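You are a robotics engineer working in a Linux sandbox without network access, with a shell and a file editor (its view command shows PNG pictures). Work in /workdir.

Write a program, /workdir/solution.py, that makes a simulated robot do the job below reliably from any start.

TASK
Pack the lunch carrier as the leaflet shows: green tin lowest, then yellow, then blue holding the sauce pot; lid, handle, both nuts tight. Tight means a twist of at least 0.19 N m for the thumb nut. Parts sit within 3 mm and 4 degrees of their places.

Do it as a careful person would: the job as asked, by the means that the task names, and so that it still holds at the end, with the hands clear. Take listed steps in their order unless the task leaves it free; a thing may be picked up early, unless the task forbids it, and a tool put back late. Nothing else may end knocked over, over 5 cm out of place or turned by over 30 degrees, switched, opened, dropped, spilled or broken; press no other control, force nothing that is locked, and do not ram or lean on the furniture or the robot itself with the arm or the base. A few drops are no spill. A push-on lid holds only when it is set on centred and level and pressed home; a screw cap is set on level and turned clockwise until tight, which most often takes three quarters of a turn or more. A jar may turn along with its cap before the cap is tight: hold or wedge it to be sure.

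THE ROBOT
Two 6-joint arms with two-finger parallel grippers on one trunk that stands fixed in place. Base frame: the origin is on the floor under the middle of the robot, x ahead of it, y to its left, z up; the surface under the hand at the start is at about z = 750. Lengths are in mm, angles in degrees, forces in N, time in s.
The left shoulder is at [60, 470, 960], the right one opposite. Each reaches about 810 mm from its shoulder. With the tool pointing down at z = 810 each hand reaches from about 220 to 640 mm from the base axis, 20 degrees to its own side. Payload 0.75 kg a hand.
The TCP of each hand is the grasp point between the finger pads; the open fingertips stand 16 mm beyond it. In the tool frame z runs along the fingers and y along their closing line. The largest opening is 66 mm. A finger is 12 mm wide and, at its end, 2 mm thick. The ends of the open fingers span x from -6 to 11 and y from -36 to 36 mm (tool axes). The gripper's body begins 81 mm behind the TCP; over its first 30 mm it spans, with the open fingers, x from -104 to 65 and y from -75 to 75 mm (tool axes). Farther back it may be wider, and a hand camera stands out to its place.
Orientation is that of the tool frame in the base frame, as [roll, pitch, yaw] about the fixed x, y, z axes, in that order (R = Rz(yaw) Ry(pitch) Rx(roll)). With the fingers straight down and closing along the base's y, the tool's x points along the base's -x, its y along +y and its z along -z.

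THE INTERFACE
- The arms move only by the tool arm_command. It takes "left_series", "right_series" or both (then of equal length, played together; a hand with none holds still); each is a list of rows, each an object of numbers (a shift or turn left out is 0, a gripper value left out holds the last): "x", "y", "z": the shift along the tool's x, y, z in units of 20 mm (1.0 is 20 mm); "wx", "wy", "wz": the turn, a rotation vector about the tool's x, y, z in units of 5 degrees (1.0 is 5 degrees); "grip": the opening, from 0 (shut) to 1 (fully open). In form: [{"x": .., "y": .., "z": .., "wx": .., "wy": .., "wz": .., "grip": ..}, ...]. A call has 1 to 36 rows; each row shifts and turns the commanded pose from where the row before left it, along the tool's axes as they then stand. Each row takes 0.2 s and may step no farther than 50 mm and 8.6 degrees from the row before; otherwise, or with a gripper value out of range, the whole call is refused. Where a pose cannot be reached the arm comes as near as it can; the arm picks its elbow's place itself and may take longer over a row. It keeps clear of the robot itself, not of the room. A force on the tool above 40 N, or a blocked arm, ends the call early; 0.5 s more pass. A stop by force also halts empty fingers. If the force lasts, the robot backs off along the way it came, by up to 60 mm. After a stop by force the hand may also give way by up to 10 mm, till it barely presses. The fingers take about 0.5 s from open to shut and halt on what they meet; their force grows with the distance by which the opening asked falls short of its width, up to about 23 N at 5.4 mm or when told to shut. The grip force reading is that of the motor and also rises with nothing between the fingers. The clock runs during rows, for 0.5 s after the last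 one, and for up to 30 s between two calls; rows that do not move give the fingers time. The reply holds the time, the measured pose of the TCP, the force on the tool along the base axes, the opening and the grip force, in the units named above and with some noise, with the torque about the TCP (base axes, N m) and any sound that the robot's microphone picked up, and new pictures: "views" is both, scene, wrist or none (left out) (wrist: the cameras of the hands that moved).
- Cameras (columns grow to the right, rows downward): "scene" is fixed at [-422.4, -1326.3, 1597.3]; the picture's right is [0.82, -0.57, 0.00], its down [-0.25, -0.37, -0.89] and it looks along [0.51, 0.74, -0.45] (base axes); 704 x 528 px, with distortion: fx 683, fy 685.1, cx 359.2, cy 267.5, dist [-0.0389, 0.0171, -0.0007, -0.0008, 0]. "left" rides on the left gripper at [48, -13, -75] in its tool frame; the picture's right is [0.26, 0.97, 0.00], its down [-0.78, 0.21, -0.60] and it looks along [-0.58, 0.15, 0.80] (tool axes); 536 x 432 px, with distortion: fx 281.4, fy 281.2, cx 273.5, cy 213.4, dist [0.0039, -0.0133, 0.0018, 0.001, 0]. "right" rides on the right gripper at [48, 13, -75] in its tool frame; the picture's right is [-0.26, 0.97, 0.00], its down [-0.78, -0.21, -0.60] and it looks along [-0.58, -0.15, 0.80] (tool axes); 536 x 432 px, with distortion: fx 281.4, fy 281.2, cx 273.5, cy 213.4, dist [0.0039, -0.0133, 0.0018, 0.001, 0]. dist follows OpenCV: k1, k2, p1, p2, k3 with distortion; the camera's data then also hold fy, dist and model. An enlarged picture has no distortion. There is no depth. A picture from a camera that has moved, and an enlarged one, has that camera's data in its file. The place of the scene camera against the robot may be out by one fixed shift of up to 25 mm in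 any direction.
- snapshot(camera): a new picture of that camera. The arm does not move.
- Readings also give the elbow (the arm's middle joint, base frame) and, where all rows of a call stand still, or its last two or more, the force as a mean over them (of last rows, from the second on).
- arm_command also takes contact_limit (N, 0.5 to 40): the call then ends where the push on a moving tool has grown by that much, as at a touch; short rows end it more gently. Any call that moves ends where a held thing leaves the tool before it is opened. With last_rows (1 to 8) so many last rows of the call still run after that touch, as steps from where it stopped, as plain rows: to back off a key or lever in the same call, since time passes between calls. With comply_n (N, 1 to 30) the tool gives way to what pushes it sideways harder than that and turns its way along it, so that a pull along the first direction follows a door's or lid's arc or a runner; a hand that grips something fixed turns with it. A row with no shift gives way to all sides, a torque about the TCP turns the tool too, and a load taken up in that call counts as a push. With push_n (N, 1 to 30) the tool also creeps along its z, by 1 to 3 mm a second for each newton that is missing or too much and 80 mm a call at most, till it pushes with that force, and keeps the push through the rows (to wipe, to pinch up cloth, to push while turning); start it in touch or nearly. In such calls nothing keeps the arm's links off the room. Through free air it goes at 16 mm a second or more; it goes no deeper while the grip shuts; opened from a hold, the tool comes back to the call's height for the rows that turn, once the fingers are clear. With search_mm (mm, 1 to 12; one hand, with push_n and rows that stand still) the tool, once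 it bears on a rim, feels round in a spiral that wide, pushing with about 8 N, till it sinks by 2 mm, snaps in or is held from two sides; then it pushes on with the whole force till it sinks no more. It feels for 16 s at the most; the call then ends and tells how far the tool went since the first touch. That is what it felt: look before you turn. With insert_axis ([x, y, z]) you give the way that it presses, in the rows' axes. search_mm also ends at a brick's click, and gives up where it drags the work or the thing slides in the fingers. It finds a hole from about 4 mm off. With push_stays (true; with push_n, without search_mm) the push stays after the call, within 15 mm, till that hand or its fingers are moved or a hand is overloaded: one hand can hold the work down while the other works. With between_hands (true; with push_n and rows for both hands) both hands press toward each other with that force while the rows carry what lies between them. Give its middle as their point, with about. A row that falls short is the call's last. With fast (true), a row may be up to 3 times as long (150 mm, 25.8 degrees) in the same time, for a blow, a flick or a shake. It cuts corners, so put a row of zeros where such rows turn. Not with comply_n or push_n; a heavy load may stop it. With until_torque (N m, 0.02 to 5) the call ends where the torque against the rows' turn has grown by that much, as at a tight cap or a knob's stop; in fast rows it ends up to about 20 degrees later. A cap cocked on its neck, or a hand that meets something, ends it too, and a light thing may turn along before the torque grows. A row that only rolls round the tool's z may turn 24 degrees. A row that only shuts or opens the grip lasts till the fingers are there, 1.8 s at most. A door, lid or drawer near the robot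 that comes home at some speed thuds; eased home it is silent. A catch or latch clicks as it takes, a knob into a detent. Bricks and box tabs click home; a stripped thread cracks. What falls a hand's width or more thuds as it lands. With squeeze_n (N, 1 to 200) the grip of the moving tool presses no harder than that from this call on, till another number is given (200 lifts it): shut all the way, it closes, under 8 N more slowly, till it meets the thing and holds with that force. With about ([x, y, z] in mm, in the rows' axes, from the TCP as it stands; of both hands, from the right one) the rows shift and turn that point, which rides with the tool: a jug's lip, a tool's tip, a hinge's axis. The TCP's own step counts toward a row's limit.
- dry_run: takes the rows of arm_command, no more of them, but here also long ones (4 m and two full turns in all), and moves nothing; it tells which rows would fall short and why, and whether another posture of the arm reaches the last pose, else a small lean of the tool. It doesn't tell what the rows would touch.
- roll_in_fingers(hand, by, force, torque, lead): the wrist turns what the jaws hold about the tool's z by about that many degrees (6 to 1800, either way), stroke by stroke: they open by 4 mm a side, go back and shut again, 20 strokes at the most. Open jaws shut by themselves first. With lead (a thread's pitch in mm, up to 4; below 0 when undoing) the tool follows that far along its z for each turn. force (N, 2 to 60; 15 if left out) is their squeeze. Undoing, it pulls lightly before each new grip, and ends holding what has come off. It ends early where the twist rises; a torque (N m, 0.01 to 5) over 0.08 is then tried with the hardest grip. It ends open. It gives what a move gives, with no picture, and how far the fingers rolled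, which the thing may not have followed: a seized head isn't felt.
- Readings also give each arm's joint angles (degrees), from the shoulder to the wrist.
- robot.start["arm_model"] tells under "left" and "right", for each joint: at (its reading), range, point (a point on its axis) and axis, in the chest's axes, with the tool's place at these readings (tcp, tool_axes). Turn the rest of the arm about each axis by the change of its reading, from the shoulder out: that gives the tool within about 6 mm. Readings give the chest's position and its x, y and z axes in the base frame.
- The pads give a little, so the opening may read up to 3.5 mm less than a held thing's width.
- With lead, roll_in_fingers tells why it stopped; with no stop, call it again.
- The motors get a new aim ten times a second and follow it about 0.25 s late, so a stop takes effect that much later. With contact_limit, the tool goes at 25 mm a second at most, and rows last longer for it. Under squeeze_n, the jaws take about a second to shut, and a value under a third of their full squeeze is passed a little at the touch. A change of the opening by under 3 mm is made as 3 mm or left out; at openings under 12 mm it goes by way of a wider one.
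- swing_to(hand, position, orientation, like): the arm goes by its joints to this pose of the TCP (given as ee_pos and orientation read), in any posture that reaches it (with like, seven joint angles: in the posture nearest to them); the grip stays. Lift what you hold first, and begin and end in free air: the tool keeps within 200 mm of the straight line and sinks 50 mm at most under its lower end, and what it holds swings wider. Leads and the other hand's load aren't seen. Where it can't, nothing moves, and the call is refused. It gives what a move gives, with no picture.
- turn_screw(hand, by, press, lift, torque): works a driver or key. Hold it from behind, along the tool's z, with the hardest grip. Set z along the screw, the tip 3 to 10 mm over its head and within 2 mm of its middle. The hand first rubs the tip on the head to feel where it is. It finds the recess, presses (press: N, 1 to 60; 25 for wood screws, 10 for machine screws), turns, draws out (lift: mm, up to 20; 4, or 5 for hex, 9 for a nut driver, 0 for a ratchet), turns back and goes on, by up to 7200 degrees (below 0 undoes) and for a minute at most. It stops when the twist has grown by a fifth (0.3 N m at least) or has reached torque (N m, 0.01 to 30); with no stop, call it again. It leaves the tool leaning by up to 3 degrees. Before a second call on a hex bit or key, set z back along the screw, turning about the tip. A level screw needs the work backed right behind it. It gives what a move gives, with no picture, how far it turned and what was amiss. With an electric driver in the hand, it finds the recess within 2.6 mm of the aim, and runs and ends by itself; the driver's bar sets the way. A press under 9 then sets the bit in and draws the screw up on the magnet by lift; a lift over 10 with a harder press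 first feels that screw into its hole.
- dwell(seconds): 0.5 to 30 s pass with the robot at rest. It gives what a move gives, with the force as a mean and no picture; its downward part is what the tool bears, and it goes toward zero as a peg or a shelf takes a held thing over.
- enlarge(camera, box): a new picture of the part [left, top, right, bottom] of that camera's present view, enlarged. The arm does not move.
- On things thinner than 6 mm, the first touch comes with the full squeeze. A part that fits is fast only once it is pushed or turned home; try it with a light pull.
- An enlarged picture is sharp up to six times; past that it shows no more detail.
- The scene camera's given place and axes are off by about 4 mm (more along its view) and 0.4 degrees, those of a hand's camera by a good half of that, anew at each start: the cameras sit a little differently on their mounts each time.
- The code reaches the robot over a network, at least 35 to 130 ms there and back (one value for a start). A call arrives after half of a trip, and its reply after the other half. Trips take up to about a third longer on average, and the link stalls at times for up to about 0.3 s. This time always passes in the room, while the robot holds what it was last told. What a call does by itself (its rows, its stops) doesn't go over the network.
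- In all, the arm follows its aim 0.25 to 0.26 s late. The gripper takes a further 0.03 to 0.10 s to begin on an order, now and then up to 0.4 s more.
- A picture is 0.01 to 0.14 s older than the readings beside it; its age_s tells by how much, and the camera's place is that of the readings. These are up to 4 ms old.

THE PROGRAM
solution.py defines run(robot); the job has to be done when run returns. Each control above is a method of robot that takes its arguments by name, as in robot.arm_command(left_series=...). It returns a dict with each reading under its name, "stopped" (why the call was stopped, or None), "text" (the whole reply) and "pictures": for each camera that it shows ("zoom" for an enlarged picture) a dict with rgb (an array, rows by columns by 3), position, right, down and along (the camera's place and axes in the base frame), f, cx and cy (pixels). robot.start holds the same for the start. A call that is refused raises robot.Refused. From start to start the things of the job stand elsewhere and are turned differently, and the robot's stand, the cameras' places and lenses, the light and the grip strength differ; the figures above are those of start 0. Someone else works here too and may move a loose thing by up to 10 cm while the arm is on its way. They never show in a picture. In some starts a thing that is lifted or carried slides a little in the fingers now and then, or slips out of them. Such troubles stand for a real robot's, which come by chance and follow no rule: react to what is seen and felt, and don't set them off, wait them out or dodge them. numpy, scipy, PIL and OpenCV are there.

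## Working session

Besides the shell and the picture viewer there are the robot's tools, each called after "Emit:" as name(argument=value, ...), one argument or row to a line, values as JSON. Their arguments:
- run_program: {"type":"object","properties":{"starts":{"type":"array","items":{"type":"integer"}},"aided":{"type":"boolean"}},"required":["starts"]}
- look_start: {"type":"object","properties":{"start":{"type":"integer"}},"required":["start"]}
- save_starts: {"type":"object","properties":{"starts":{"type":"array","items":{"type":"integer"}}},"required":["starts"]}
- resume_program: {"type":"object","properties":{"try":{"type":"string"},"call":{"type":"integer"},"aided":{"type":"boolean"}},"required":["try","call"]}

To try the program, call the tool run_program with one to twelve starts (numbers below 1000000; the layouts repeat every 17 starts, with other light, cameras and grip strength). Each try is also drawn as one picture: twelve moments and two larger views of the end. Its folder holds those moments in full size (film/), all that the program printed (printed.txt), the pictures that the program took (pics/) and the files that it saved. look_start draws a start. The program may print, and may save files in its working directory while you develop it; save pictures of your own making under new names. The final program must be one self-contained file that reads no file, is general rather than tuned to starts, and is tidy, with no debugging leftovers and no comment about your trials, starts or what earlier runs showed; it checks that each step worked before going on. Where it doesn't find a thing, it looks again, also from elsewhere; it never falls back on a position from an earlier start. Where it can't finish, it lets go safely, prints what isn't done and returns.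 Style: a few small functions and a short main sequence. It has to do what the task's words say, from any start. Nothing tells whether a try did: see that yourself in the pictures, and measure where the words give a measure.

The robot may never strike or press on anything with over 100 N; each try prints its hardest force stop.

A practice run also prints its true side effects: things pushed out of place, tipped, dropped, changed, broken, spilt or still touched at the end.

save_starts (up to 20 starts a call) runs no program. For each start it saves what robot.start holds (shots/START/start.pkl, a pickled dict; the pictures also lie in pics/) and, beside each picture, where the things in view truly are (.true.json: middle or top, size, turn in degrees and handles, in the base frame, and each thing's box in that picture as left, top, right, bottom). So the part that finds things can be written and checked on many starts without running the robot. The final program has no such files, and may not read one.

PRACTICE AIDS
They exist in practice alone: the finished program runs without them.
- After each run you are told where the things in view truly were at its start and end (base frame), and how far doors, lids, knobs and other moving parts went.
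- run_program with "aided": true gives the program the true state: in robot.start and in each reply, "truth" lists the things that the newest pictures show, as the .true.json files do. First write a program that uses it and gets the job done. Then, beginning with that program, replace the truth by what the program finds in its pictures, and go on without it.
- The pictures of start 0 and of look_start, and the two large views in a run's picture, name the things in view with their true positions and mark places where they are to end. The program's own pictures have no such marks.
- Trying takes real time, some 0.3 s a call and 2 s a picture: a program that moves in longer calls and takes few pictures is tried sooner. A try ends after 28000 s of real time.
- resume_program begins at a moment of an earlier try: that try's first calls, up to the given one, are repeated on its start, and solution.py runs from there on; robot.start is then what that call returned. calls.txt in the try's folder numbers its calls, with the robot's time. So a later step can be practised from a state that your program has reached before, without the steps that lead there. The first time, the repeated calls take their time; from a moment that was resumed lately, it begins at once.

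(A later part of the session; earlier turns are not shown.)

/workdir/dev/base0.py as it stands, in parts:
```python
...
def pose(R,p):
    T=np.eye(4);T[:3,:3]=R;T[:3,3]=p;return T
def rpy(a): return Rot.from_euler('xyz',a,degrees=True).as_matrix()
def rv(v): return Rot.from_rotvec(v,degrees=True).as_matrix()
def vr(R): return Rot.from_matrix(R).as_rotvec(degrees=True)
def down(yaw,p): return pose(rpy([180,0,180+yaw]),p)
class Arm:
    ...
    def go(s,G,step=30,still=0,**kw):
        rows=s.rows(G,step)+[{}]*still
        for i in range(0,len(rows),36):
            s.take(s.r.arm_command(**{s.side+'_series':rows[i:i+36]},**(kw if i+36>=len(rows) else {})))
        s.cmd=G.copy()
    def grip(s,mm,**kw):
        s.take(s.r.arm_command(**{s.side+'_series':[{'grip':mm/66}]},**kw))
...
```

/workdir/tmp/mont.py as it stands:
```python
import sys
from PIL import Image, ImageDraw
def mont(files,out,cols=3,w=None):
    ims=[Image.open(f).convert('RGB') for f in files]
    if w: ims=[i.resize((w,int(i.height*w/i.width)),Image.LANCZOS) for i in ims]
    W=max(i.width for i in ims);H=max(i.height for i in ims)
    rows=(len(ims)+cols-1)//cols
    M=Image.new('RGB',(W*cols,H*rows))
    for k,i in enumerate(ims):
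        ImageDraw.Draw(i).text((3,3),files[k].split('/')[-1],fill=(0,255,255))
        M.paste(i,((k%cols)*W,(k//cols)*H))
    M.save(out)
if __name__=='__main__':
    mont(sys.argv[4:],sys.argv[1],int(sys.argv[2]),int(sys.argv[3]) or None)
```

```bash
cd /workdir && cat > dev/kin.py <<'E'
UPPER=np.hypot(300,60);BEND=np.degrees(np.arctan2(60,300));FORE=300.;HAND=199.8
SIGN={'left':-1,'right':1}
def shoulder(side): return np.array([60,-470.*SIGN[side],960])
def rx(a): return rv([a,0,0])
def ry(a): return rv([0,a,0])
def rz(a): return rv([0,0,a])
def fk(side,q):
    s=SIGN[side]
    R=rz(s*q[0]);p=shoulder(side)+R@ry(q[1]+BEND)@[0,0,UPPER]
    R=R@ry(q[1]+q[2]);p=p+R@[0,0,FORE]
    R=R@rz(s*q[3])@ry(q[4])@rz(s*q[5])
    return pose(R,p+R@[0,0,HAND])
def ik(side,T):
    s=SIGN[side];w=T[:3,3]-HAND*T[:3,2]-shoulder(side);d=np.linalg.norm(w)
    if d>=UPPER+FORE: return None
    a=np.degrees(np.arctan2(w[1],w[0]))
    q1=np.degrees(np.arccos(w[2]/d)-np.arccos((UPPER**2+d*d-FORE**2)/(2*UPPER*d)))-BEND
    q2=np.degrees(np.arccos((d*d-UPPER**2-FORE**2)/(2*UPPER*FORE)))+BEND
    M=(rz(a)@ry(q1+q2)).T@T[:3,:3]
    e=Rot.from_matrix(M).as_euler('ZYZ',degrees=True)
    return np.array([s*a,q1,q2,s*e[0],e[1],s*e[2]])
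class Log:
    def __init__(s,robot): s.r=robot;s.start=robot.start;s.Refused=robot.Refused;s.f=open('log.pkl','wb');s.n=0
    def __getattr__(s,name):
        def call(**kw):
            r=getattr(s.r,name)(**kw);s.n+=1
            pickle.dump((s.n,name,kw,{k:(v if k!='pictures' else {c:{a:b for a,b in p.items() if a!='rgb'} for c,p in v.items()}) for k,v in r.items()}),s.f);s.f.flush()
            return r
        return call
def project(p,X):
    X=np.atleast_2d(X)-p['position'];z=X@p['along']
    return np.c_[p['cx']+p['f']*(X@p['right'])/z,p['cy']+p.get('fy',p['f'])*(X@p['down'])/z]
E
cat dev/base0.py dev/kin.py > tmp/t.py; cat >> tmp/t.py <<'E'
for s in (0,1,2,3,4):
    st=pickle.load(open(f'/workdir/shots/{s}/start.pkl','rb'))
    for side in ('left','right'):
        q=np.delete(st[side+'_joint angles'],2);T=pose(rpy(st[side+'_orientation']),st[side+'_ee_pos'])
        F=fk(side,q);p=st['pictures'][side]
        C=np.linalg.inv(T)@pose(np.c_[p['right'],p['down'],p['along']],p['position'])
        print(F[:3,3]-T[:3,3],vr(F[:3,:3].T@T[:3,:3]),ik(side,T)-q,C[:3,3],vr(C[:3,:3]),p['f'],p['fy'],p['cx'],p['cy'],p['dist'][:2]*100)
E
python3 tmp/t.py
cat dev/base0.py dev/kin.py > solution.py; cat >> solution.py <<'E'
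def zoom(robot,cam,X,size):
    p=robot.snapshot(camera=cam)['pictures'][cam]
    u=project(p,X)[0];h=size/2*p['f']/((np.array(X)-p['position'])@p['along'])
    try:
        r=robot.enlarge(camera=cam,box=[float(v) for v in (u[0]-h,u[1]-h*.8,u[0]+h,u[1]+h*.8)]);print(robot.n,r['text'],r['pictures']['zoom']['rgb'].shape)
    except robot.Refused as e: print('refused',e)
def view(a,X,yaw,tilt,dist):
    R=rpy([180,0,180+yaw])@ry(tilt)
    c=np.array([48,-13 if a.side=='left' else 13,-75.]);d=np.array([0,0,22])-c;d/=np.linalg.norm(d)
    G=pose(R,np.array(X)-R@(c+d*dist));print(G[:3,3],ik(a.side,G))
    a.go(G,still=2)
def run(robot):
    robot=Log(robot)
    R=Arm(robot,'right');L=Arm(robot,'left')
    L.go(down(0,[300,350,1000]))
    for yaw in (-28,62):
        R.go(down(yaw,[330,-250,900]),still=2);zoom(robot,'scene',[330,-250,1010],400)
    R.grip(0);zoom(robot,'scene',[330,-250,930],170)
    R.go(down(0,[350,-250,1000]))
    for X,size,views in (([441,-220,790],190,[(0,20,230),(10,-20,230)]),([482,-414,770],190,[(27,20,230),(-30,-20,230)]),([414,-30,780],190,[(30,-10,300)]),([526,-188,765],50,[(30,-20,170)]),([524,-36,840],270,[(20,-30,280)])):
        for v in views:
            view(R,X,*v);zoom(robot,'right',X,size)
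    zoom(robot,'right',[523,-103,910],50);zoom(robot,'right',[525,31,910],50);zoom(robot,'right',[524,-36,765],180)
    R.go(down(0,[300,-250,1000]))
    for X,size,views in (([478,376,790],190,[(0,25,230),(30,-10,230)]),([440,192,770],60,[(0,0,170)]),([532,148,790],190,[(0,0,230)])):
        for v in views:
            view(L,X,*v);zoom(robot,'left',X,size)
    L.go(down(0,[300,300,1000]))
    L.go(pose(rpy([180,0,90])@ry(-55),[300,200,1000]))
    for yaw in (0,90):
        R.go(down(yaw,[300,-100,930]),still=2);zoom(robot,'left',[300,-100,1030],360)
        zoom(robot,'left',[300,-100,950],130)
    R.grip(66);zoom(robot,'left',[300,-100,970],200)
E
```

```text
[-0.06 -0.66 -0.42] [-0.03 -0.   -0.09] [-0.04 -0.1   0.07 -0.02  0.05  0.05] [ 48.16 -12.31 -75.67] [-31.06 -23.99  72.48] 281.4 281.2 273.5 213.4 [ 0.39 -1.33]
[0.64 0.36 0.02] [-0.03  0.03 -0.  ] [-0.   -0.14  0.19  0.04 -0.04 -0.  ] [ 46.95  13.45 -74.51] [-25.53 -33.38 100.81] 281.4 281.2 273.5 213.4 [ 0.39 -1.33]
[ 0.32 -0.34 -0.04] [-0.01 -0.    0.  ] [ 0.   -0.09  0.14 -0.01 -0.04 -0.  ] [ 47.14 -13.22 -75.91] [-31.16 -24.01  72.34] 281.4 281.2 273.5 213.4 [ 0.39 -1.33]
[ 0.19  0.32 -0.13] [ 0.08 -0.09 -0.01] [ 0.05 -0.07  0.08 -0.12 -0.01  0.05] [ 47.85  11.25 -74.53] [-25.7  -33.37 100.78] 281.4 281.2 273.5 213.4 [ 0.39 -1.33]
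[ 0.11 -0.49 -0.05] [ 0.06 -0.06 -0.08] [-0.01 -0.17  0.24 -0.03 -0.15  0.07] [ 48.56 -12.71 -75.77] [-31.08 -23.87  72.42] 281.4 281.2 273.5 213.4 [ 0.39 -1.33]
[ 0.38  0.08 -0.24] [-0.04  0.01 -0.  ] [ 0.01 -0.09  0.08  0.04 -0.02 -0.  ] [ 47.85  14.13 -74.23] [-25.63 -33.36 100.73] 281.4 281.2 273.5 213.4 [ 0.39 -1.33]
[ 0.4  -0.08 -0.65] [ 0.07 -0.07  0.  ] [ 0.04 -0.14  0.09 -0.01 -0.04  0.04] [ 48.5  -12.27 -75.53] [-31.2  -24.06  72.45] 281.4 281.2 273.5 213.4 [ 0.39 -1.33]
[ 0.13  0.15 -0.23] [-0.03 -0.09  0.1 ] [ 0.02 -0.1   0.11 -0.05 -0.09  0.12] [ 47.12  13.82 -74.22] [-25.66 -33.44 100.77] 281.4 281.2 273.5 213.4 [ 0.39 -1.33]
[ 0.62 -0.33 -0.26] [-0.05 -0.07 -0.01] [ 0.08 -0.13  0.16 -0.08 -0.02  0.08] [ 47.6  -13.16 -75.44] [-31.15 -23.91  72.4 ] 281.4 281.2 273.5 213.4 [ 0.39 -1.33]
[ 0.22  0.28 -0.19] [-0.04 -0.06 -0.  ] [-0.04 -0.11  0.11  0.02 -0.07 -0.04] [ 48.96  12.72 -74.74] [-25.7  -33.3  100.75] 281.4 281.2 273.5 213.4 [ 0.39 -1.33]
```

Emit:
run_program(
  starts=[1],
)

```text
start 1: the program ran to its end; ended at 55 s after 66 calls; force stops 0; side effects: none; picture: runs/004_start1/film.png
truly, at the start (base frame, mm): carrier frame middle [524.0, -36.0, 839.0], turned -91.0 degrees; green food tin middle [532.0, 148.0, 779.0], turned -91.0 degrees; yellow food tin middle [441.0, -220.0, 779.0], turned -91.0 degrees; blue food tin middle [478.0, 376.0, 779.0], turned -18.0 degrees; red sauce pot middle [440.0, 192.0, 769.0], turned 41.0 degrees; carrier lid middle [482.0, -414.0, 768.0], turned 27.0 degrees; carrier handle middle [414.0, -30.0, 781.0], turned -91.0 degrees; thumb nut middle [526.0, -188.0, 765.0], turned -109.0 degrees; thumb nut middle [374.0, -116.0, 762.0], turned -153.0 degrees; long bamboo board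 middle [489.0, -36.0, 754.0], turned -91.0 degrees; lunch leaflet middle [713.0, -35.0, 874.0], turned -90.0 degrees; rice crumb middle [662.0, -226.0, 753.0], turned -90.0 degrees
truly, at the end (base frame, mm): carrier frame middle [524.0, -36.0, 839.0], turned -91.0 degrees; green food tin middle [532.0, 148.0, 779.0], turned -91.0 degrees; yellow food tin middle [441.0, -220.0, 779.0], turned -91.0 degrees; blue food tin middle [478.0, 376.0, 779.0], turned -18.0 degrees; red sauce pot middle [440.0, 192.0, 769.0], turned 41.0 degrees; carrier lid middle [482.0, -414.0, 768.0], turned 27.0 degrees; carrier handle middle [414.0, -30.0, 781.0], turned -91.0 degrees; thumb nut middle [526.0, -188.0, 765.0], turned -109.0 degrees; thumb nut middle [374.0, -116.0, 762.0], turned -153.0 degrees; long bamboo board middle [489.0, -36.0, 754.0], turned -91.0 degrees; lunch leaflet middle [713.0, -35.0, 874.0], turned -90.0 degrees; rice crumb middle [662.0, -226.0, 753.0], turned -90.0 degrees; rice crumb middle [690.0, -202.0, 753.0], turned -20.0 degrees
4 1.71 times; it has an f, cx and cy of its own (525, 704, 3)
7 1.71 times; it has an f, cx and cy of its own (525, 704, 3)
10 4.23 times; it has an f, cx and cy of its own (525, 704, 3)
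[ 435.28 -205.57  930.07] [30.8  35.01 65.26 10.16 96.98 30.5 ]
14 2.27 times; it has an f, cx and cy of its own (434, 536, 3)
[ 345.51 -222.18  893.63] [ 47.24   3.35 122.24 -18.87  39.8   50.25]
17 2.25 times; it has an f, cx and cy of its own (434, 536, 3)
[ 470.35 -403.74  910.07] [ 11.66  28.78  79.93  -5.19  90.63 -14.51]
20 2.26 times; it has an f, cx and cy of its own (434, 536, 3)
[ 407.45 -354.29  873.63] [ 27.47   6.36 122.97 -25.29  42.45  75.05]
23 2.23 times; it has an f, cx and cy of its own (434, 536, 3)
[302.01 -68.35 954.44] [61.12 17.77 86.93 -5.6  66.81 32.95]
26 2.99 times; it has an f, cx and cy of its own (434, 536, 3)
[ 477.91 -207.36  827.49] [ 32.49  26.9  101.2   -1.61  31.92   3.71]
29 6.58 times; it has an f, cx and cy of its own (434, 536, 3)
[373.92 -68.92 953.18] [ 59.05  17.18  92.83 -24.83  48.6   52.1 ]
32 1.90 times; it has an f, cx and cy of its own (434, 536, 3)
34 8.73 times; it has an f, cx and cy of its own (434, 536, 3)
36 9.64 times; it has an f, cx and cy of its own (434, 536, 3)
38 3.19 times; it has an f, cx and cy of its own (434, 536, 3)
[484.51 361.57 930.04] [ 12.03  36.19  64.48   5.2  103.79  12.17]
42 2.30 times; it has an f, cx and cy of its own (434, 536, 3)
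[420.27 326.01 908.45] [ 26.04   8.49 109.9   -9.96  56.39  61.18]
45 2.22 times; it has an f, cx and cy of its own (434, 536, 3)
[413.14 184.73 846.28] [38.93 28.12 91.94 -0.   59.95 38.93]
48 5.41 times; it has an f, cx and cy of its own (434, 536, 3)
[478.72 133.57 919.67] [38.78 40.01 56.07 -0.   83.92 38.78]
51 2.31 times; it has an f, cx and cy of its own (434, 536, 3)
56 2.04 times; it has an f, cx and cy of its own (434, 536, 3)
58 5.63 times; it has an f, cx and cy of its own (434, 536, 3)
61 2.04 times; it has an f, cx and cy of its own (434, 536, 3)
63 5.63 times; it has an f, cx and cy of its own (434, 536, 3)
66 3.66 times; it has an f, cx and cy of its own (434, 536, 3)
```

```bash
cd /workdir; cd runs/004_start1/pics; ls *zoom.png | tr '\n' ' '; f=($(ls *zoom.png)); n=${#f[@]}; python3 /workdir/tmp/mont.py /workdir/tmp/m.png 4 500 ${f[@]:0:3} ${f[@]:$((n-5)):5};  python3 /workdir/tmp/mont.py /workdir/tmp/m2.png 4 500 ${f[@]:3:$((n-8))}
```

```text
004_zoom.png 007_zoom.png 010_zoom.png 014_zoom.png 018_zoom.png 021_zoom.png 025_zoom.png 028_zoom.png 032_zoom.png 035_zoom.png 037_zoom.png 039_zoom.png 041_zoom.png 046_zoom.png 049_zoom.png 053_zoom.png 056_zoom.png 062_zoom.png 064_zoom.png 068_zoom.png 070_zoom.png 073_zoom.png 
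```

View /workdir/tmp/m.png

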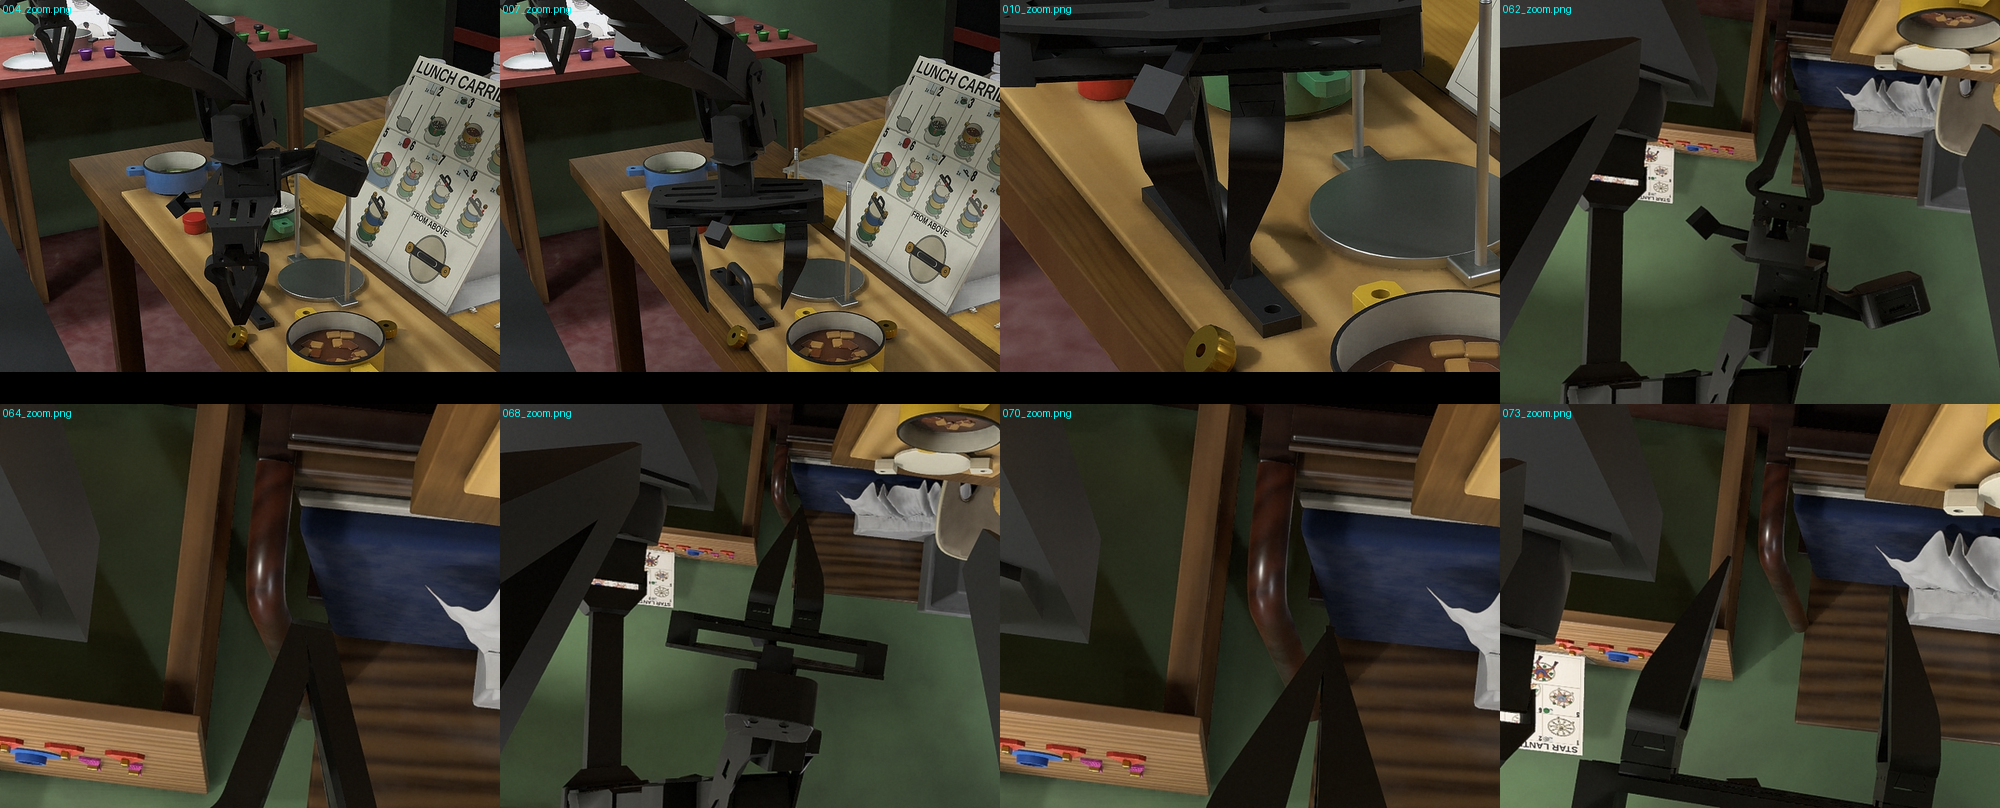

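View /workdir/tmp/m2.png

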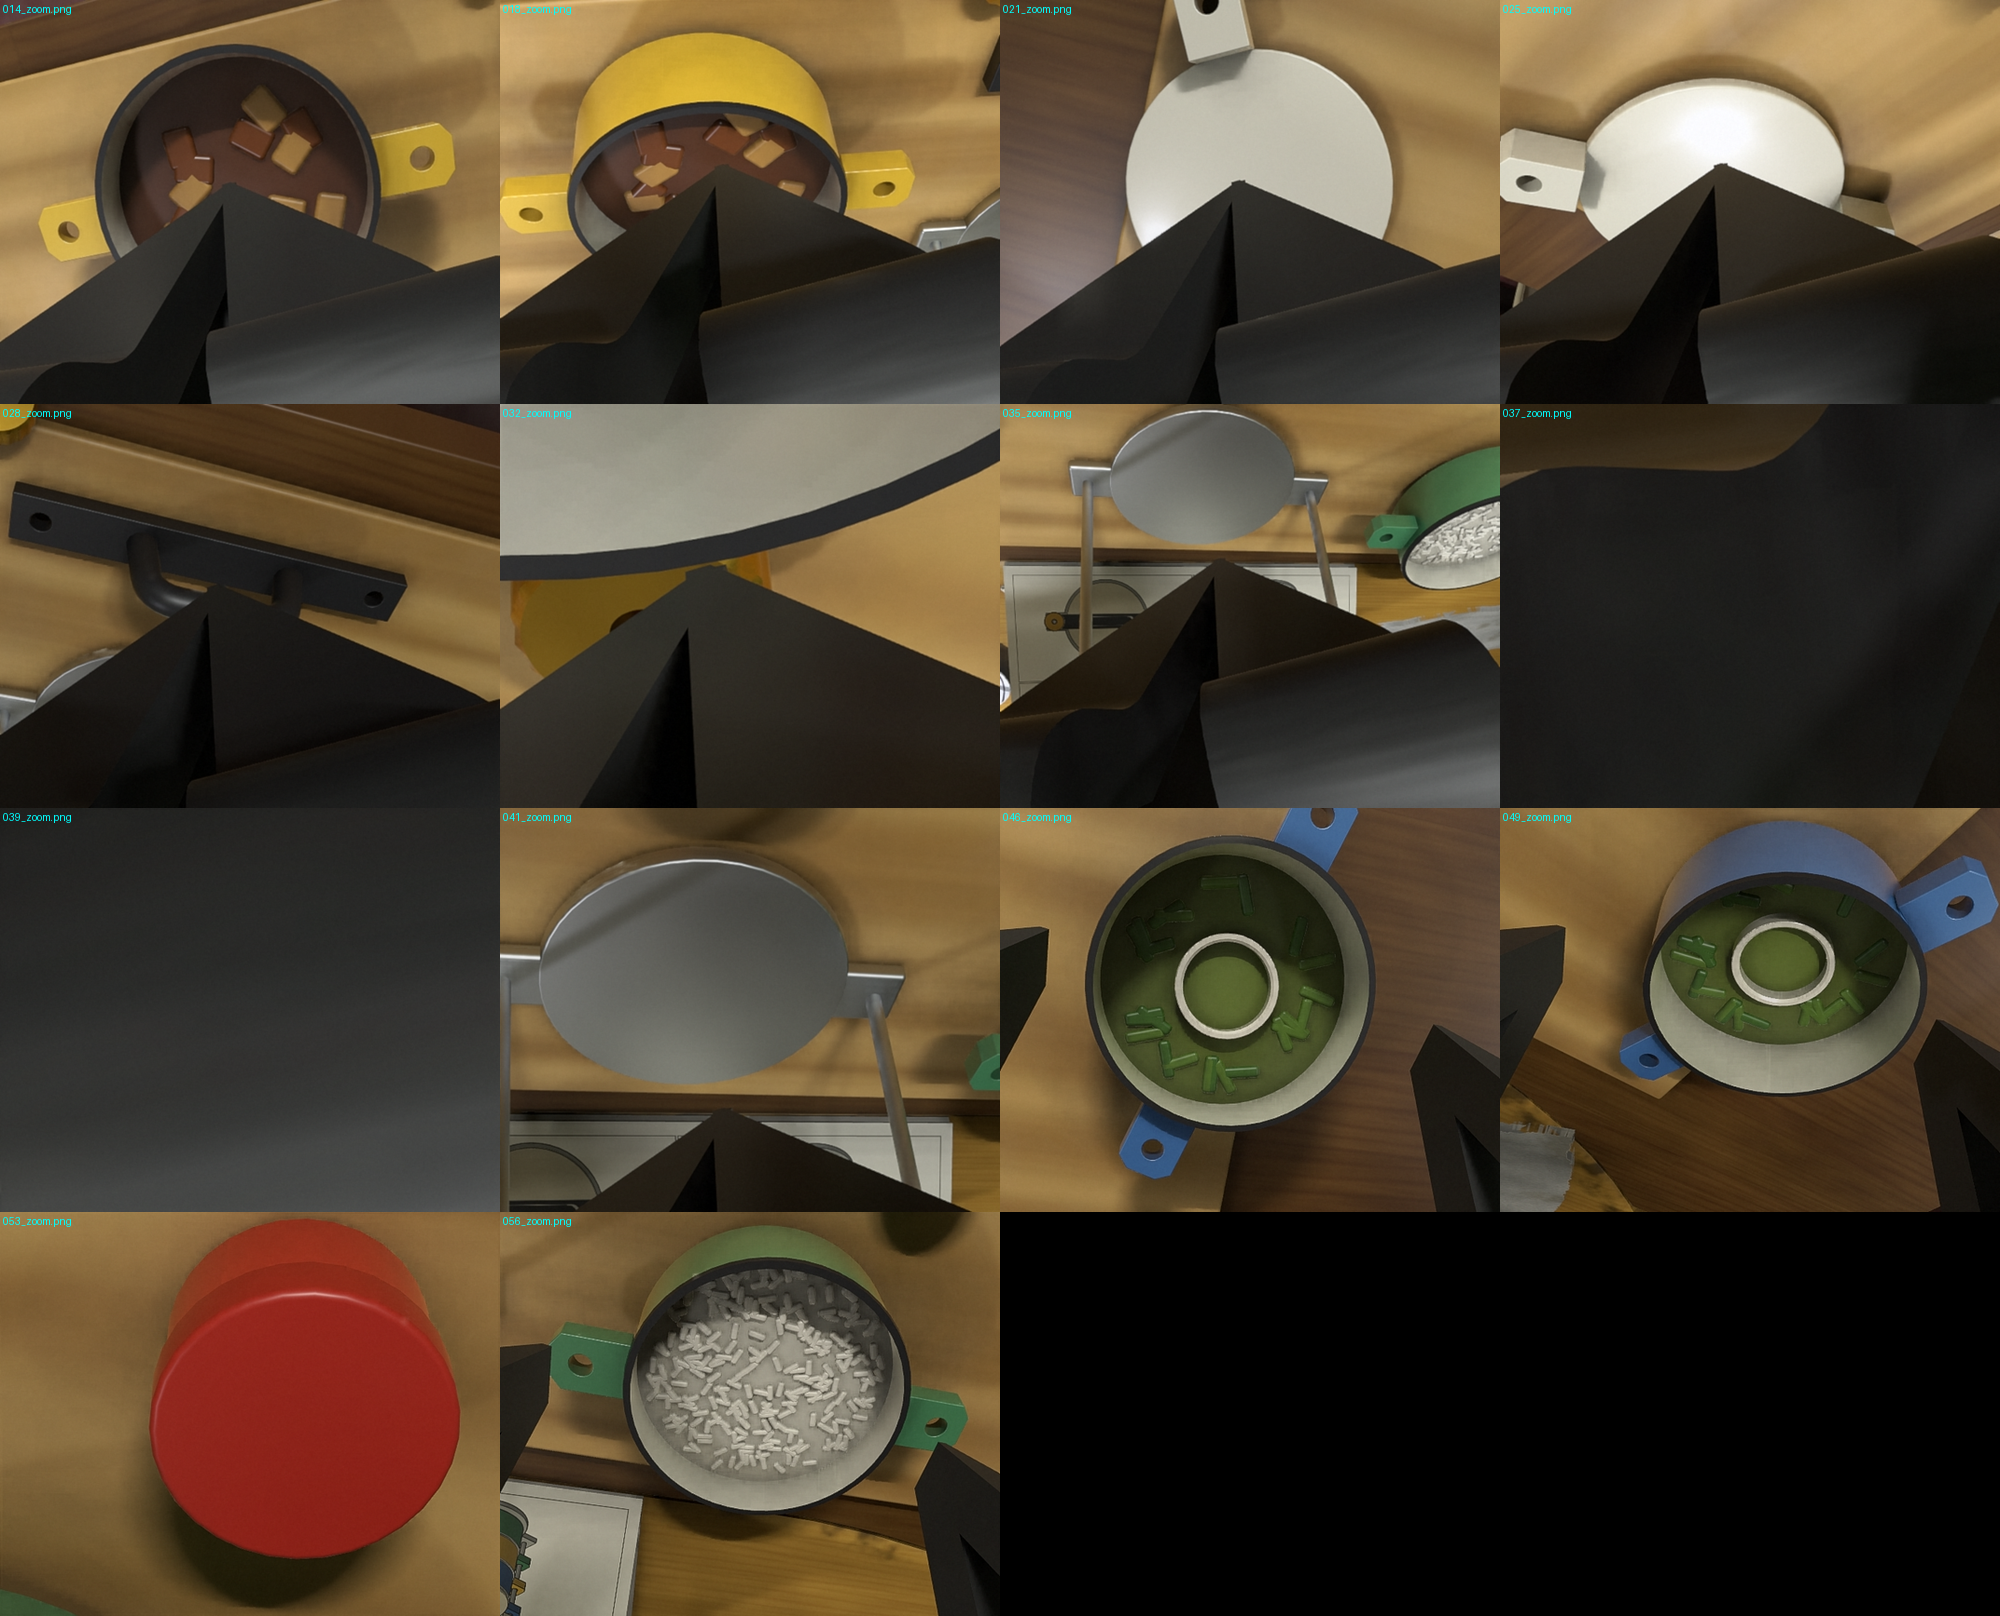

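```bash
cd /workdir && python3 - <<'E'
s=open('dev/kin.py').read()
s=s.replace("{k:(v if k!='pictures' else {c:{a:b for a,b in p.items() if a!='rgb'} for c,p in v.items()}) for k,v in r.items()}","{k:(v if k!='pictures' else {c:{a:(b if a!='rgb' else cv2.imencode('.jpg',b,[1,97,cv2.IMWRITE_JPEG_SAMPLING_FACTOR,cv2.IMWRITE_JPEG_SAMPLING_FACTOR_444])[1]) for a,b in p.items()} for c,p in v.items()}) for k,v in r.items()}")
open('dev/kin.py','w').write('import cv2\n'+s)
E
df -h /workdir | tail -1
cat dev/base0.py dev/kin.py > solution.py; cat >> solution.py <<'E'
def zoom(robot,a,X,size,tag):
    C=a.T@a.mount;p=dict(robot.start['pictures'][a.side],position=C[:3,3],right=C[:3,0],down=C[:3,1],along=C[:3,2])
    u=project(p,X)[0];h=size/2*p['f']/((np.array(X)-p['position'])@p['along'])
    try:
        r=robot.enlarge(camera=a.side,box=[float(v) for v in (u[0]-h,u[1]-h*.8,u[0]+h,u[1]+h*.8)]);TAGS[robot.n]=tag
    except robot.Refused as e: print('refused',e)
TAGS={}
def view(a,X,yaw,tilt,dist,roll=0):
    R=rpy([180,0,180+yaw])@ry(tilt)@rx(roll)
    c=a.mount[:3,3];d=np.array([0,0,-10])-c;d/=np.linalg.norm(d)
    G=pose(R,np.array(X)-R@(c+d*dist));q=ik(a.side,G)
    if q is None or G[2,3]<945 or G[0,3]<220 or q[1]>68 or q[2]<20 or q[4]>120 or q[4]<20 or abs(q[5])>165: return False
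    a.go(G,still=2);return True
def run(robot):
    robot=Log(robot);rng=np.random.default_rng(int(robot.start['left_ee_pos'][0]))
    tr={}
    for t in robot.start['truth']: tr.setdefault(t['name'],t)
    R=Arm(robot,'right');L=Arm(robot,'left')
    for a in (R,L):
        p=robot.start['pictures'][a.side];a.mount=np.linalg.inv(a.T)@pose(np.c_[p['right'],p['down'],p['along']],p['position'])
    L.go(down(0,[300,450,1000]))
    for a,names in ((R,['yellow food tin']*14+['carrier lid']*8+['carrier frame']*4+['carrier handle']*2+['thumb nut']*2),(L,['green food tin']*10+['blue food tin']*10+['carrier frame']*3+['red sauce pot']*2)):
        for n in names:
            for k in range(300):
                if view(a,tr[n]['centre'],rng.uniform(-130,130),rng.uniform(-15,35),rng.uniform(260,340),rng.uniform(-15,15)):
                    zoom(robot,a,tr[n]['centre'],320 if 'frame' in n else 90 if n in('thumb nut','red sauce pot') else 230,tr[n]);break
        a.go(down(0,[300,-450*SIGN[a.side],1000]))
    pickle.dump((TAGS,{k:v for k,v in robot.start.items() if k!='pictures'},R.mount,L.mount),open('tags.pkl','wb'))
    out=[]
    for G in (down(0,[480,-150,960]),):
        R.go(G,still=3);q=ik('right',G);q0=q.copy()
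        for i in range(70):
            q=ik('right',R.T)+rng.uniform(-1,1,6)*[.7,1.1,1.6,.9,.9,.9]+(q0-ik('right',R.T))*.2
            R.go(fk('right',q),still=2);out.append((q,ik('right',R.T),R.q,R.F))
    pickle.dump(out,open('fric.pkl','wb'))
E
```

```text
/dev/vda        252G  1.5G   80G   2% /
```

Emit:
run_program(
  starts=[1,5,8],
  aided=true,
)

```text
start 1: the program ran to its end; ended at 239 s after 184 calls; force stops 0; side effects: none; picture: runs/005_start1/film.png
truly, at the start (base frame, mm): carrier frame middle [524.0, -36.0, 839.0], turned -91.0 degrees; green food tin middle [532.0, 148.0, 779.0], turned -91.0 degrees; yellow food tin middle [441.0, -220.0, 779.0], turned -91.0 degrees; blue food tin middle [478.0, 376.0, 779.0], turned -18.0 degrees; red sauce pot middle [440.0, 192.0, 769.0], turned 41.0 degrees; carrier lid middle [482.0, -414.0, 768.0], turned 27.0 degrees; carrier handle middle [414.0, -30.0, 781.0], turned -91.0 degrees; thumb nut middle [526.0, -188.0, 765.0], turned -109.0 degrees; thumb nut middle [374.0, -116.0, 762.0], turned -153.0 degrees; long bamboo board middle [489.0, -36.0, 754.0], turned -91.0 degrees; lunch leaflet middle [713.0, -35.0, 874.0], turned -90.0 degrees; rice crumb middle [662.0, -226.0, 753.0], turned -90.0 degrees
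truly, at the end (base frame, mm): carrier frame middle [524.0, -36.0, 839.0], turned -91.0 degrees; green food tin middle [532.0, 148.0, 779.0], turned -91.0 degrees; yellow food tin middle [441.0, -220.0, 779.0], turned -91.0 degrees; blue food tin middle [478.0, 376.0, 779.0], turned -18.0 degrees; red sauce pot middle [440.0, 192.0, 769.0], turned 41.0 degrees; carrier lid middle [482.0, -414.0, 768.0], turned 27.0 degrees; carrier handle middle [414.0, -30.0, 781.0], turned -91.0 degrees; thumb nut middle [526.0, -188.0, 765.0], turned -109.0 degrees; thumb nut middle [374.0, -116.0, 762.0], turned -153.0 degrees; long bamboo board middle [489.0, -36.0, 754.0], turned -91.0 degrees; lunch leaflet middle [713.0, -35.0, 874.0], turned -90.0 degrees; rice crumb middle [662.0, -226.0, 753.0], turned -90.0 degrees; rice crumb middle [650.0, -248.0, 753.0], turned 50.0 degrees; rice crumb middle [690.0, -202.0, 753.0], turned -20.0 degrees; rice crumb middle [722.0, -214.0, 753.0], turned -170.0 degrees; dirty spoon middle [830.0, -311.0, 766.0], turned 1.0 degrees
refused -114.67010637589487 is not a number from 0 to 536
refused -55.97275291702249 is not a number from 0 to 536
refused 485.5701532706175 is not a number from 0 to 432
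refused 596.9147149568239 is not a number from 0 to 536
refused 484.60519255566743 is not a number from 0 to 432
refused -129.9231918391161 is not a number from 0 to 536
refused -193.64317804322786 is not a number from 0 to 536
refused -192.51315475859963 is not a number from 0 to 536
refused -190.20134161277562 is not a number from 0 to 536
refused 603.8462801054552 is not a number from 0 to 536

start 5: the program crashed; ended at 212 s after 163 calls; force stops 0; side effects: none; picture: runs/005_start5/film.png
truly, at the start (base frame, mm): carrier frame middle [422.0, 71.0, 839.0], turned -90.0 degrees; green food tin middle [426.0, 256.0, 779.0], turned -90.0 degrees; yellow food tin middle [309.0, -196.0, 779.0], turned 93.0 degrees; blue food tin middle [361.0, 490.0, 779.0], turned -166.0 degrees; red sauce pot middle [325.0, 210.0, 769.0], turned -100.0 degrees; carrier lid middle [471.0, -248.0, 768.0], turned 124.0 degrees; carrier handle middle [312.0, 75.0, 781.0], turned -90.0 degrees; thumb nut middle [409.0, -75.0, 765.0], turned -35.0 degrees; thumb nut middle [356.0, -39.0, 765.0], turned -61.0 degrees; long bamboo board middle [387.0, 70.0, 754.0], turned -90.0 degrees; rice crumb middle [562.0, -76.0, 753.0], turned -90.0 degrees; rice crumb middle [557.0, -32.0, 753.0], turned 120.0 degrees; lunch leaflet middle [613.0, 115.0, 874.0], turned -90.0 degrees; rice crumb middle [590.0, -52.0, 753.0], turned -20.0 degrees; rice crumb middle [622.0, -64.0, 753.0], turned -170.0 degrees; dirty spoon middle [730.0, -161.0, 766.0], turned 1.0 degrees
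truly, at the end (base frame, mm): carrier frame middle [422.0, 71.0, 839.0], turned -90.0 degrees; green food tin middle [426.0, 256.0, 779.0], turned -90.0 degrees; yellow food tin middle [309.0, -196.0, 779.0], turned 93.0 degrees; blue food tin middle [361.0, 490.0, 779.0], turned -166.0 degrees; red sauce pot middle [325.0, 210.0, 769.0], turned -100.0 degrees; carrier lid middle [471.0, -248.0, 768.0], turned 124.0 degrees; carrier handle middle [312.0, 75.0, 781.0], turned -90.0 degrees; thumb nut middle [409.0, -75.0, 765.0], turned -35.0 degrees; thumb nut middle [356.0, -39.0, 765.0], turned -61.0 degrees; swirl plate middle [716.0, -188.0, 761.0], turned -85.0 degrees; dirty spoon middle [733.0, -156.0, 766.0], turned 5.0 degrees; amber pitcher middle [779.0, -384.0, 860.0], turned -170.0 degrees; dirty teaspoon middle [763.0, -46.0, 790.0], turned -104.0 degrees; dirty teaspoon middle [794.0, -47.0, 790.0], turned -64.0 degrees; blue pattern bowl middle [778.0, -15.0, 776.0], turned -90.0 degrees; long bamboo board middle [387.0, 70.0, 754.0], turned -90.0 degrees
refused -222.89954355497264 is not a number from 0 to 432
refused -148.28769739242549 is not a number from 0 to 432
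refused 536.3473420760638 is not a number from 0 to 536
refused -31.71542884460608 is not a number from 0 to 432
refused -167.60202569124525 is not a number from 0 to 432
refused -212.11095846819302 is not a number from 0 to 432
refused -211.35184648862042 is not a number from 0 to 432
refused -257.62238658427674 is not a number from 0 to 432
refused 985.1722664031437 is not a number from 0 to 536
refused 592.7668659827958 is not a number from 0 to 536
refused 592.968425418226 is not a number from 0 to 536
refused 597.410735684409 is not a number from 0 to 536
refused 838.4966462002374 is not a number from 0 to 536
refused 806.5512135918098 is not a number from 0 to 536
refused 615.7873122864219 is not a number from 0 to 536
refused 617.4630019845164 is not a number from 0 to 536
refused -512.5117535137688 is not a number from 0 to 536
refused -240.05304173360656 is not a number from 0 to 536
refused -311.8923456786272 is not a number from 0 to 536
refused -374.51434262511765 is not a number from 0 to 536
refused -284.20562131061126 is not a number from 0 to 432
refused -656.1025537165166 is not a number from 0 to 536
refused -369.2820957497803 is not a number from 0 to 536
refused -360.7404361048674 is not a number from 0 to 536
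refused -441.636921980191 is not a number from 0 to 536
refused -455.7036724256147 is not a number from 0 to 536
refused -407.2387493838585 is not a number from 0 to 536
refused -413.6226212117933 is not a number from 0 to 536
refused -431.6947890302521 is not a number from 0 to 536
refused -51.12628129086631 is not a number from 0 to 432
Traceback (most recent call last):
  File "solution.py", line 105, in run
    q=ik('right',R.T)+rng.uniform(-1,1,6)*[.7,1.1,1.6,.9,.9,.9]+(q0-ik('right',R.T))*.2
      ~~~~~~~~~~~~~~~^~~~~~~~~~~~~~~~~~~~~~~~~~~~~~~~~~~~~~~~~~
TypeError: unsupported operand type(s) for +: 'NoneType' and 'float'

start 8: the program ran to its end; ended at 221 s after 184 calls; force stops 0; side effects: none; picture: runs/005_start8/film.png
truly, at the start (base frame, mm): carrier frame middle [530.0, 0.0, 839.0], turned -90.0 degrees; green food tin middle [535.0, 185.0, 779.0], turned -90.0 degrees; yellow food tin middle [437.0, -173.0, 779.0], turned -155.0 degrees; blue food tin middle [531.0, 354.0, 779.0], turned 158.0 degrees; red sauce pot middle [400.0, 222.0, 769.0], turned 35.0 degrees; carrier lid middle [503.0, -376.0, 768.0], turned -8.0 degrees; carrier handle middle [420.0, 5.0, 781.0], turned -90.0 degrees; thumb nut middle [565.0, -135.0, 765.0], turned -90.0 degrees; thumb nut middle [592.0, -217.0, 765.0], turned 162.0 degrees; long bamboo board middle [495.0, 0.0, 754.0], turned -90.0 degrees; rice crumb middle [662.0, -176.0, 753.0], turned -90.0 degrees; rice crumb middle [690.0, -152.0, 753.0], turned -20.0 degrees; lunch leaflet middle [713.0, 15.0, 874.0], turned -90.0 degrees; rice crumb middle [722.0, -164.0, 753.0], turned -170.0 degrees
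truly, at the end (base frame, mm): carrier frame middle [530.0, 0.0, 839.0], turned -90.0 degrees; green food tin middle [535.0, 185.0, 779.0], turned -90.0 degrees; yellow food tin middle [437.0, -173.0, 779.0], turned -155.0 degrees; blue food tin middle [531.0, 354.0, 779.0], turned 158.0 degrees; red sauce pot middle [400.0, 222.0, 769.0], turned 35.0 degrees; carrier lid middle [503.0, -376.0, 768.0], turned -8.0 degrees; carrier handle middle [420.0, 5.0, 781.0], turned -90.0 degrees; thumb nut middle [565.0, -135.0, 765.0], turned -90.0 degrees; thumb nut middle [592.0, -217.0, 765.0], turned 162.0 degrees; long bamboo board middle [495.0, 0.0, 754.0], turned -90.0 degrees; dirty spoon middle [830.0, -261.0, 766.0], turned 0.0 degrees; swirl plate middle [810.0, -292.0, 761.0], turned -90.0 degrees; lunch leaflet middle [713.0, 15.0, 874.0], turned -90.0 degrees
refused 646.2148563617359 is not a number from 0 to 536
refused -149.99732482916684 is not a number from 0 to 432
refused -61.98674762978935 is not a number from 0 to 536
refused -35.60668319962326 is not a number from 0 to 536
refused 1296.971104752285 is not a number from 0 to 536
refused 1152.8427829150212 is not a number from 0 to 536
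refused -1930.0187124120457 is not a number from 0 to 536
refused -1865.226305580397 is not a number from 0 to 536
refused -917.9011145209877 is not a number from 0 to 536
refused -2821.2183207270173 is not a number from 0 to 536
refused -504.07146535556205 is not a number from 0 to 432
refused 545.2202823167286 is not a number from 0 to 536
refused 438.58829746489437 is not a number from 0 to 432
refused -23.45003994717395 is not a number from 0 to 432
refused 648.9182592138287 is not a number from 0 to 536
refused 667.4167649377027 is not a number from 0 to 536
refused 633.824435670697 is not a number from 0 to 536
refused 683.9292085833847 is not a number from 0 to 432
refused 628.3256923038842 is not a number from 0 to 536
```

```bash
cd /workdir; du -sh runs/*; python3 -c "import matplotlib; print(matplotlib.__version__)"
```

```text
12M	runs/002_start1
5.4M	runs/003_start1
20M	runs/004_start1
23M	runs/005_start1
16M	runs/005_start5
19M	runs/005_start8Traceback (most recent call last):
  File "<string>", line 1, in <module>
    import matplotlib; print(matplotlib.__version__)
    ^^^^^^^^^^^^^^^^^
ModuleNotFoundError: No module named 'matplotlib'
```

```bash
cd /workdir && cat > dev/util.py <<'E'
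import pickle, cv2, numpy as np
def readlog(path,decode=True):
    out=[]
    with open(path,'rb') as f:
        while True:
            try: out.append(pickle.load(f))
            except (EOFError,pickle.UnpicklingError): break
    return out
def pic(p):
    p=dict(p)
    if p['rgb'].ndim!=3: p['rgb']=cv2.imdecode(p['rgb'],1)
    return p
def sheet(ims,out,cols=4,w=400,labels=None):
    ims=[cv2.resize(i,(w,int(i.shape[0]*w/i.shape[1])),interpolation=cv2.INTER_AREA) for i in ims]
    H=max(i.shape[0] for i in ims);M=np.zeros((H*((len(ims)+cols-1)//cols),w*cols,3),np.uint8)
    for k,i in enumerate(ims):
        i=i.copy()
        if labels:
            cv2.putText(i,str(labels[k]),(3,14),0,.45,(0,0,0),3);cv2.putText(i,str(labels[k]),(3,14),0,.45,(0,255,255),1)
        M[(k//cols)*H:(k//cols)*H+i.shape[0],(k%cols)*w:(k%cols+1)*w]=i
    cv2.imwrite(out,M[...,::-1])
def scatter(x,y,lim=None,size=330,line=False):
    x=np.asarray(x);y=np.asarray(y)
    lim=lim or (x.min(),x.max(),y.min(),y.max());im=np.full((size,size,3),255,np.uint8)
    f=lambda a,b:(int(10+(a-lim[0])/(lim[1]-lim[0]+1e-9)*(size-20)),int(size-10-(b-lim[2])/(lim[3]-lim[2]+1e-9)*(size-20)))
    cv2.line(im,f(lim[0],0),f(lim[1],0),(200,200,200));cv2.line(im,f(0,lim[2]),f(0,lim[3]),(200,200,200))
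    for a,b in zip(x,y): cv2.circle(im,f(a,b),2,(200,0,0),-1)
    cv2.putText(im,'x %.2f..%.2f y %.2f..%.2f'%tuple(lim),(3,size-2),0,.4,(0,0,0))
    return im
E
cat dev/base0.py dev/kin.py dev/util.py > tmp/t.py; cat >> tmp/t.py <<'E'
seen=set()
for run in ('005_start1','005_start5','005_start8'):
    L=readlog(f'/workdir/runs/{run}/log.pkl');k=0
    for n,name,kw,r in L:
        if name=='arm_command':
            ex=[l for l in r['text'].split('\n') if not l.startswith(('left_','right_','time_s','chest','left joints allow','right joints allow'))]
            if ex:
                k+=1
                import re
                key=re.sub(r'[-\d.]+','',str(ex))
                if key not in seen: print(run,n,ex,r[list(kw)[0][:-7]+'_joint angles'])
                seen.add(key)
    print(k)
out=pickle.load(open('/workdir/runs/005_start1/fric.pkl','rb'))
print(out[0],out[-1])
E
python3 tmp/t.py | cut -c1-600 | head -30
```

```text
005_start1 69 ['left hand out of reach, approached as far as the arm can: row 8 (row 8: the arm is stretched; short by 5.0 mm and 4.0 degrees)'] [37.9, 55.0, 0.0, 16.0, -9.8, 117.9, -26.4]
005_start1 91 ["left hand out of reach, approached as far as the arm can: row 5 (row 5: the arm can't take that pose from this posture; short by 3.0 mm and 3.0 degrees)"] [29.7, -8.2, 0.0, 142.0, 68.0, 2.4, 140.5]
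005_start1 92 ['left hand out of reach, approached as far as the arm can: row 1 (row 1: joint 6 at its end (1 is at the shoulder); short by 9.0 mm and 6.0 degrees)'] [30.4, -8.4, 0.0, 142.4, 67.0, 1.3, 143.1]
11
005_start5 20 ['right hand out of reach, approached as far as the arm can: row 4 (row 4: joint 6 at its end (1 is at the shoulder); short by 10.0 mm and 8.0 degrees)'] [42.3, 21.4, 0.0, 82.3, 6.4, 72.8, 175.0]
005_start5 39 ['right hand out of reach, approached as far as the arm can: row 4 (row 4: the arm is stretched; short by 8.0 mm and 3.0 degrees)'] [40.4, 65.3, 0.0, 15.9, -10.7, 118.8, 10.0]
005_start5 84 ['right hand out of reach, approached as far as the arm can: row 11 (row 11: joint 2, 3 at its end (1 is at the shoulder); short by 31.0 mm and 0.0 degrees)'] [26.5, 62.7, 0.0, 18.3, -16.6, 98.5, 23.6]
25
31
(array([37.05, 36.89, 54.1 ,  1.  , 88.69, 36.99]), array([37.07, 36.22, 55.11,  1.42, 88.23, 36.84]), array([37.1, 36.3,  0. , 55. ,  1.4, 88.3, 36.8]), array([-8.2, -4.8, -1.5])) (array([36.79, 39.99, 51.3 ,  2.14, 91.81, 37.01]), array([36.93, 40.67, 50.54,  2.15, 92.18, 36.64]), array([36.9, 40.7,  0. , 50.5,  2.1, 92.2, 36.6]), array([4.4, 3.8, 1.2]))
```

```bash
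cd /workdir && cat dev/base0.py dev/kin.py dev/util.py > tmp/t.py; cat >> tmp/t.py <<'E'
out=pickle.load(open('/workdir/runs/005_start1/fric.pkl','rb'))
c=np.array([o[0] for o in out]);q=np.array([o[1] for o in out]);qr=np.array([np.delete(o[2],2) for o in out])
print((q-qr).mean(0),(q-qr).std(0))
ims=[scatter(c[1:,j]-q[:-1,j],q[1:,j]-q[:-1,j]) for j in range(6)]
sheet(ims,'/workdir/tmp/m.png',3,330)
E
python3 tmp/t.py
```

```text
[ 0.01 -0.12  0.15 -0.03 -0.07  0.05] [0.03 0.05 0.08 0.04 0.06 0.04]
```

View /workdir/tmp/m.png

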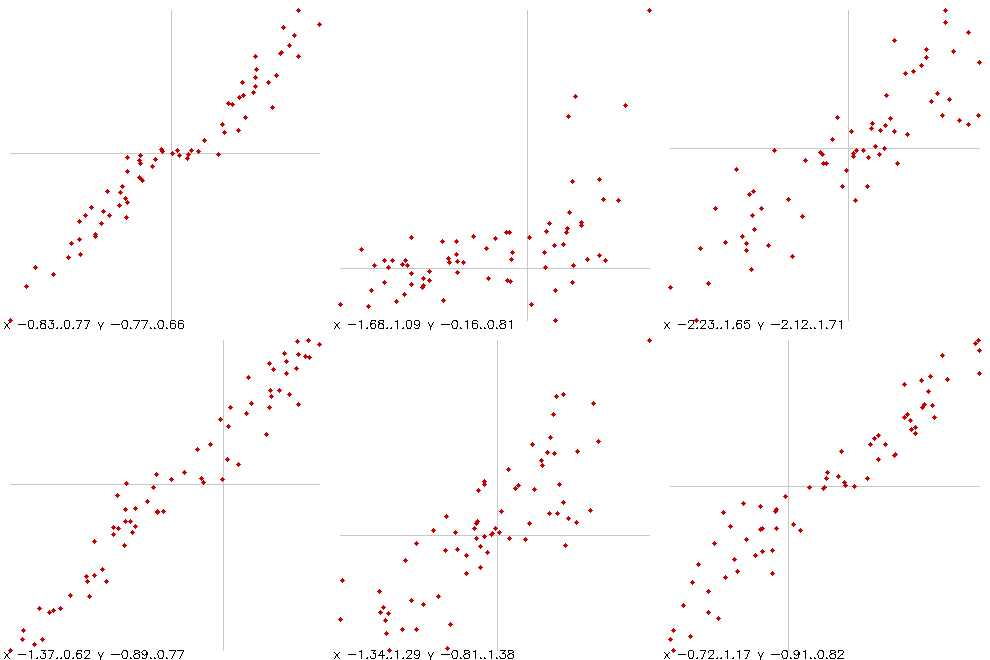

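```bash
cd /workdir && cat dev/base0.py dev/kin.py dev/util.py > tmp/t.py; cat >> tmp/t.py <<'E'
from scipy.optimize import least_squares
for run in ('005_start1','005_start8'):
  L=readlog(f'/workdir/runs/{run}/log.pkl')
  for side in ('left','right'):
    D=[(np.delete(r[side+'_joint angles'],2),np.array(r[side+'_ee_pos']),rpy(r[side+'_orientation'])) for n,name,kw,r in L[:110] if name=='arm_command' and side+'_series' in kw]
    def res(p):
        global UPPER,BEND,FORE,HAND
        UPPER,BEND,FORE,HAND=p[:4]
        return np.concatenate([np.r_[fk(side,q+[0,0,p[7],0,0,0])[:3,3]+p[4:7]-x,3*vr(fk(side,q+[0,0,p[7],0,0,0])[:3,:3].T@R)] for q,x,R in D])
    o=least_squares(res,[306,11.3,300,200,0,0,0,0]);print(run,side,o.x,o.fun.std())
E
python3 tmp/t.py
cat dev/base0.py dev/kin.py > solution.py; cat >> solution.py <<'E'
def run(robot):
    robot=Log(robot)
    R=Arm(robot,'right');out=[]
    G=down(0,[460,-150,990])
    R.go(G,still=3);q=ik('right',G)
    for j,st in ((0,.05),(1,.1),(2,.15),(4,.12),(3,.12)):
        for d in [1]*14+[0]*3+[-1]*20+[0]*3+[1]*3+[0]*2+[1]*10+[-7]+[0]*2:
            q=q.copy();q[j]+=d*st
            R.go(fk('right',q),still=2);out.append((j,q,R.T,R.q,R.F,R.tq))
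    pickle.dump(out,open('fric.pkl','wb'))
E
```

```text
005_start1 left [305.85  11.19 300.07 199.5    0.18  -0.16  -0.19   0.02] 0.22192222611549756
005_start1 right [305.86  11.22 299.94 199.69   0.06   0.01  -0.08  -0.01] 0.18379749409678706
005_start8 left [305.85  11.22 300.   199.72   0.08   0.05  -0.09  -0.01] 0.22621146820739335
005_start8 right [305.9   11.25 299.93 199.64  -0.07  -0.08  -0.08   0.01] 0.23117123798324676
```

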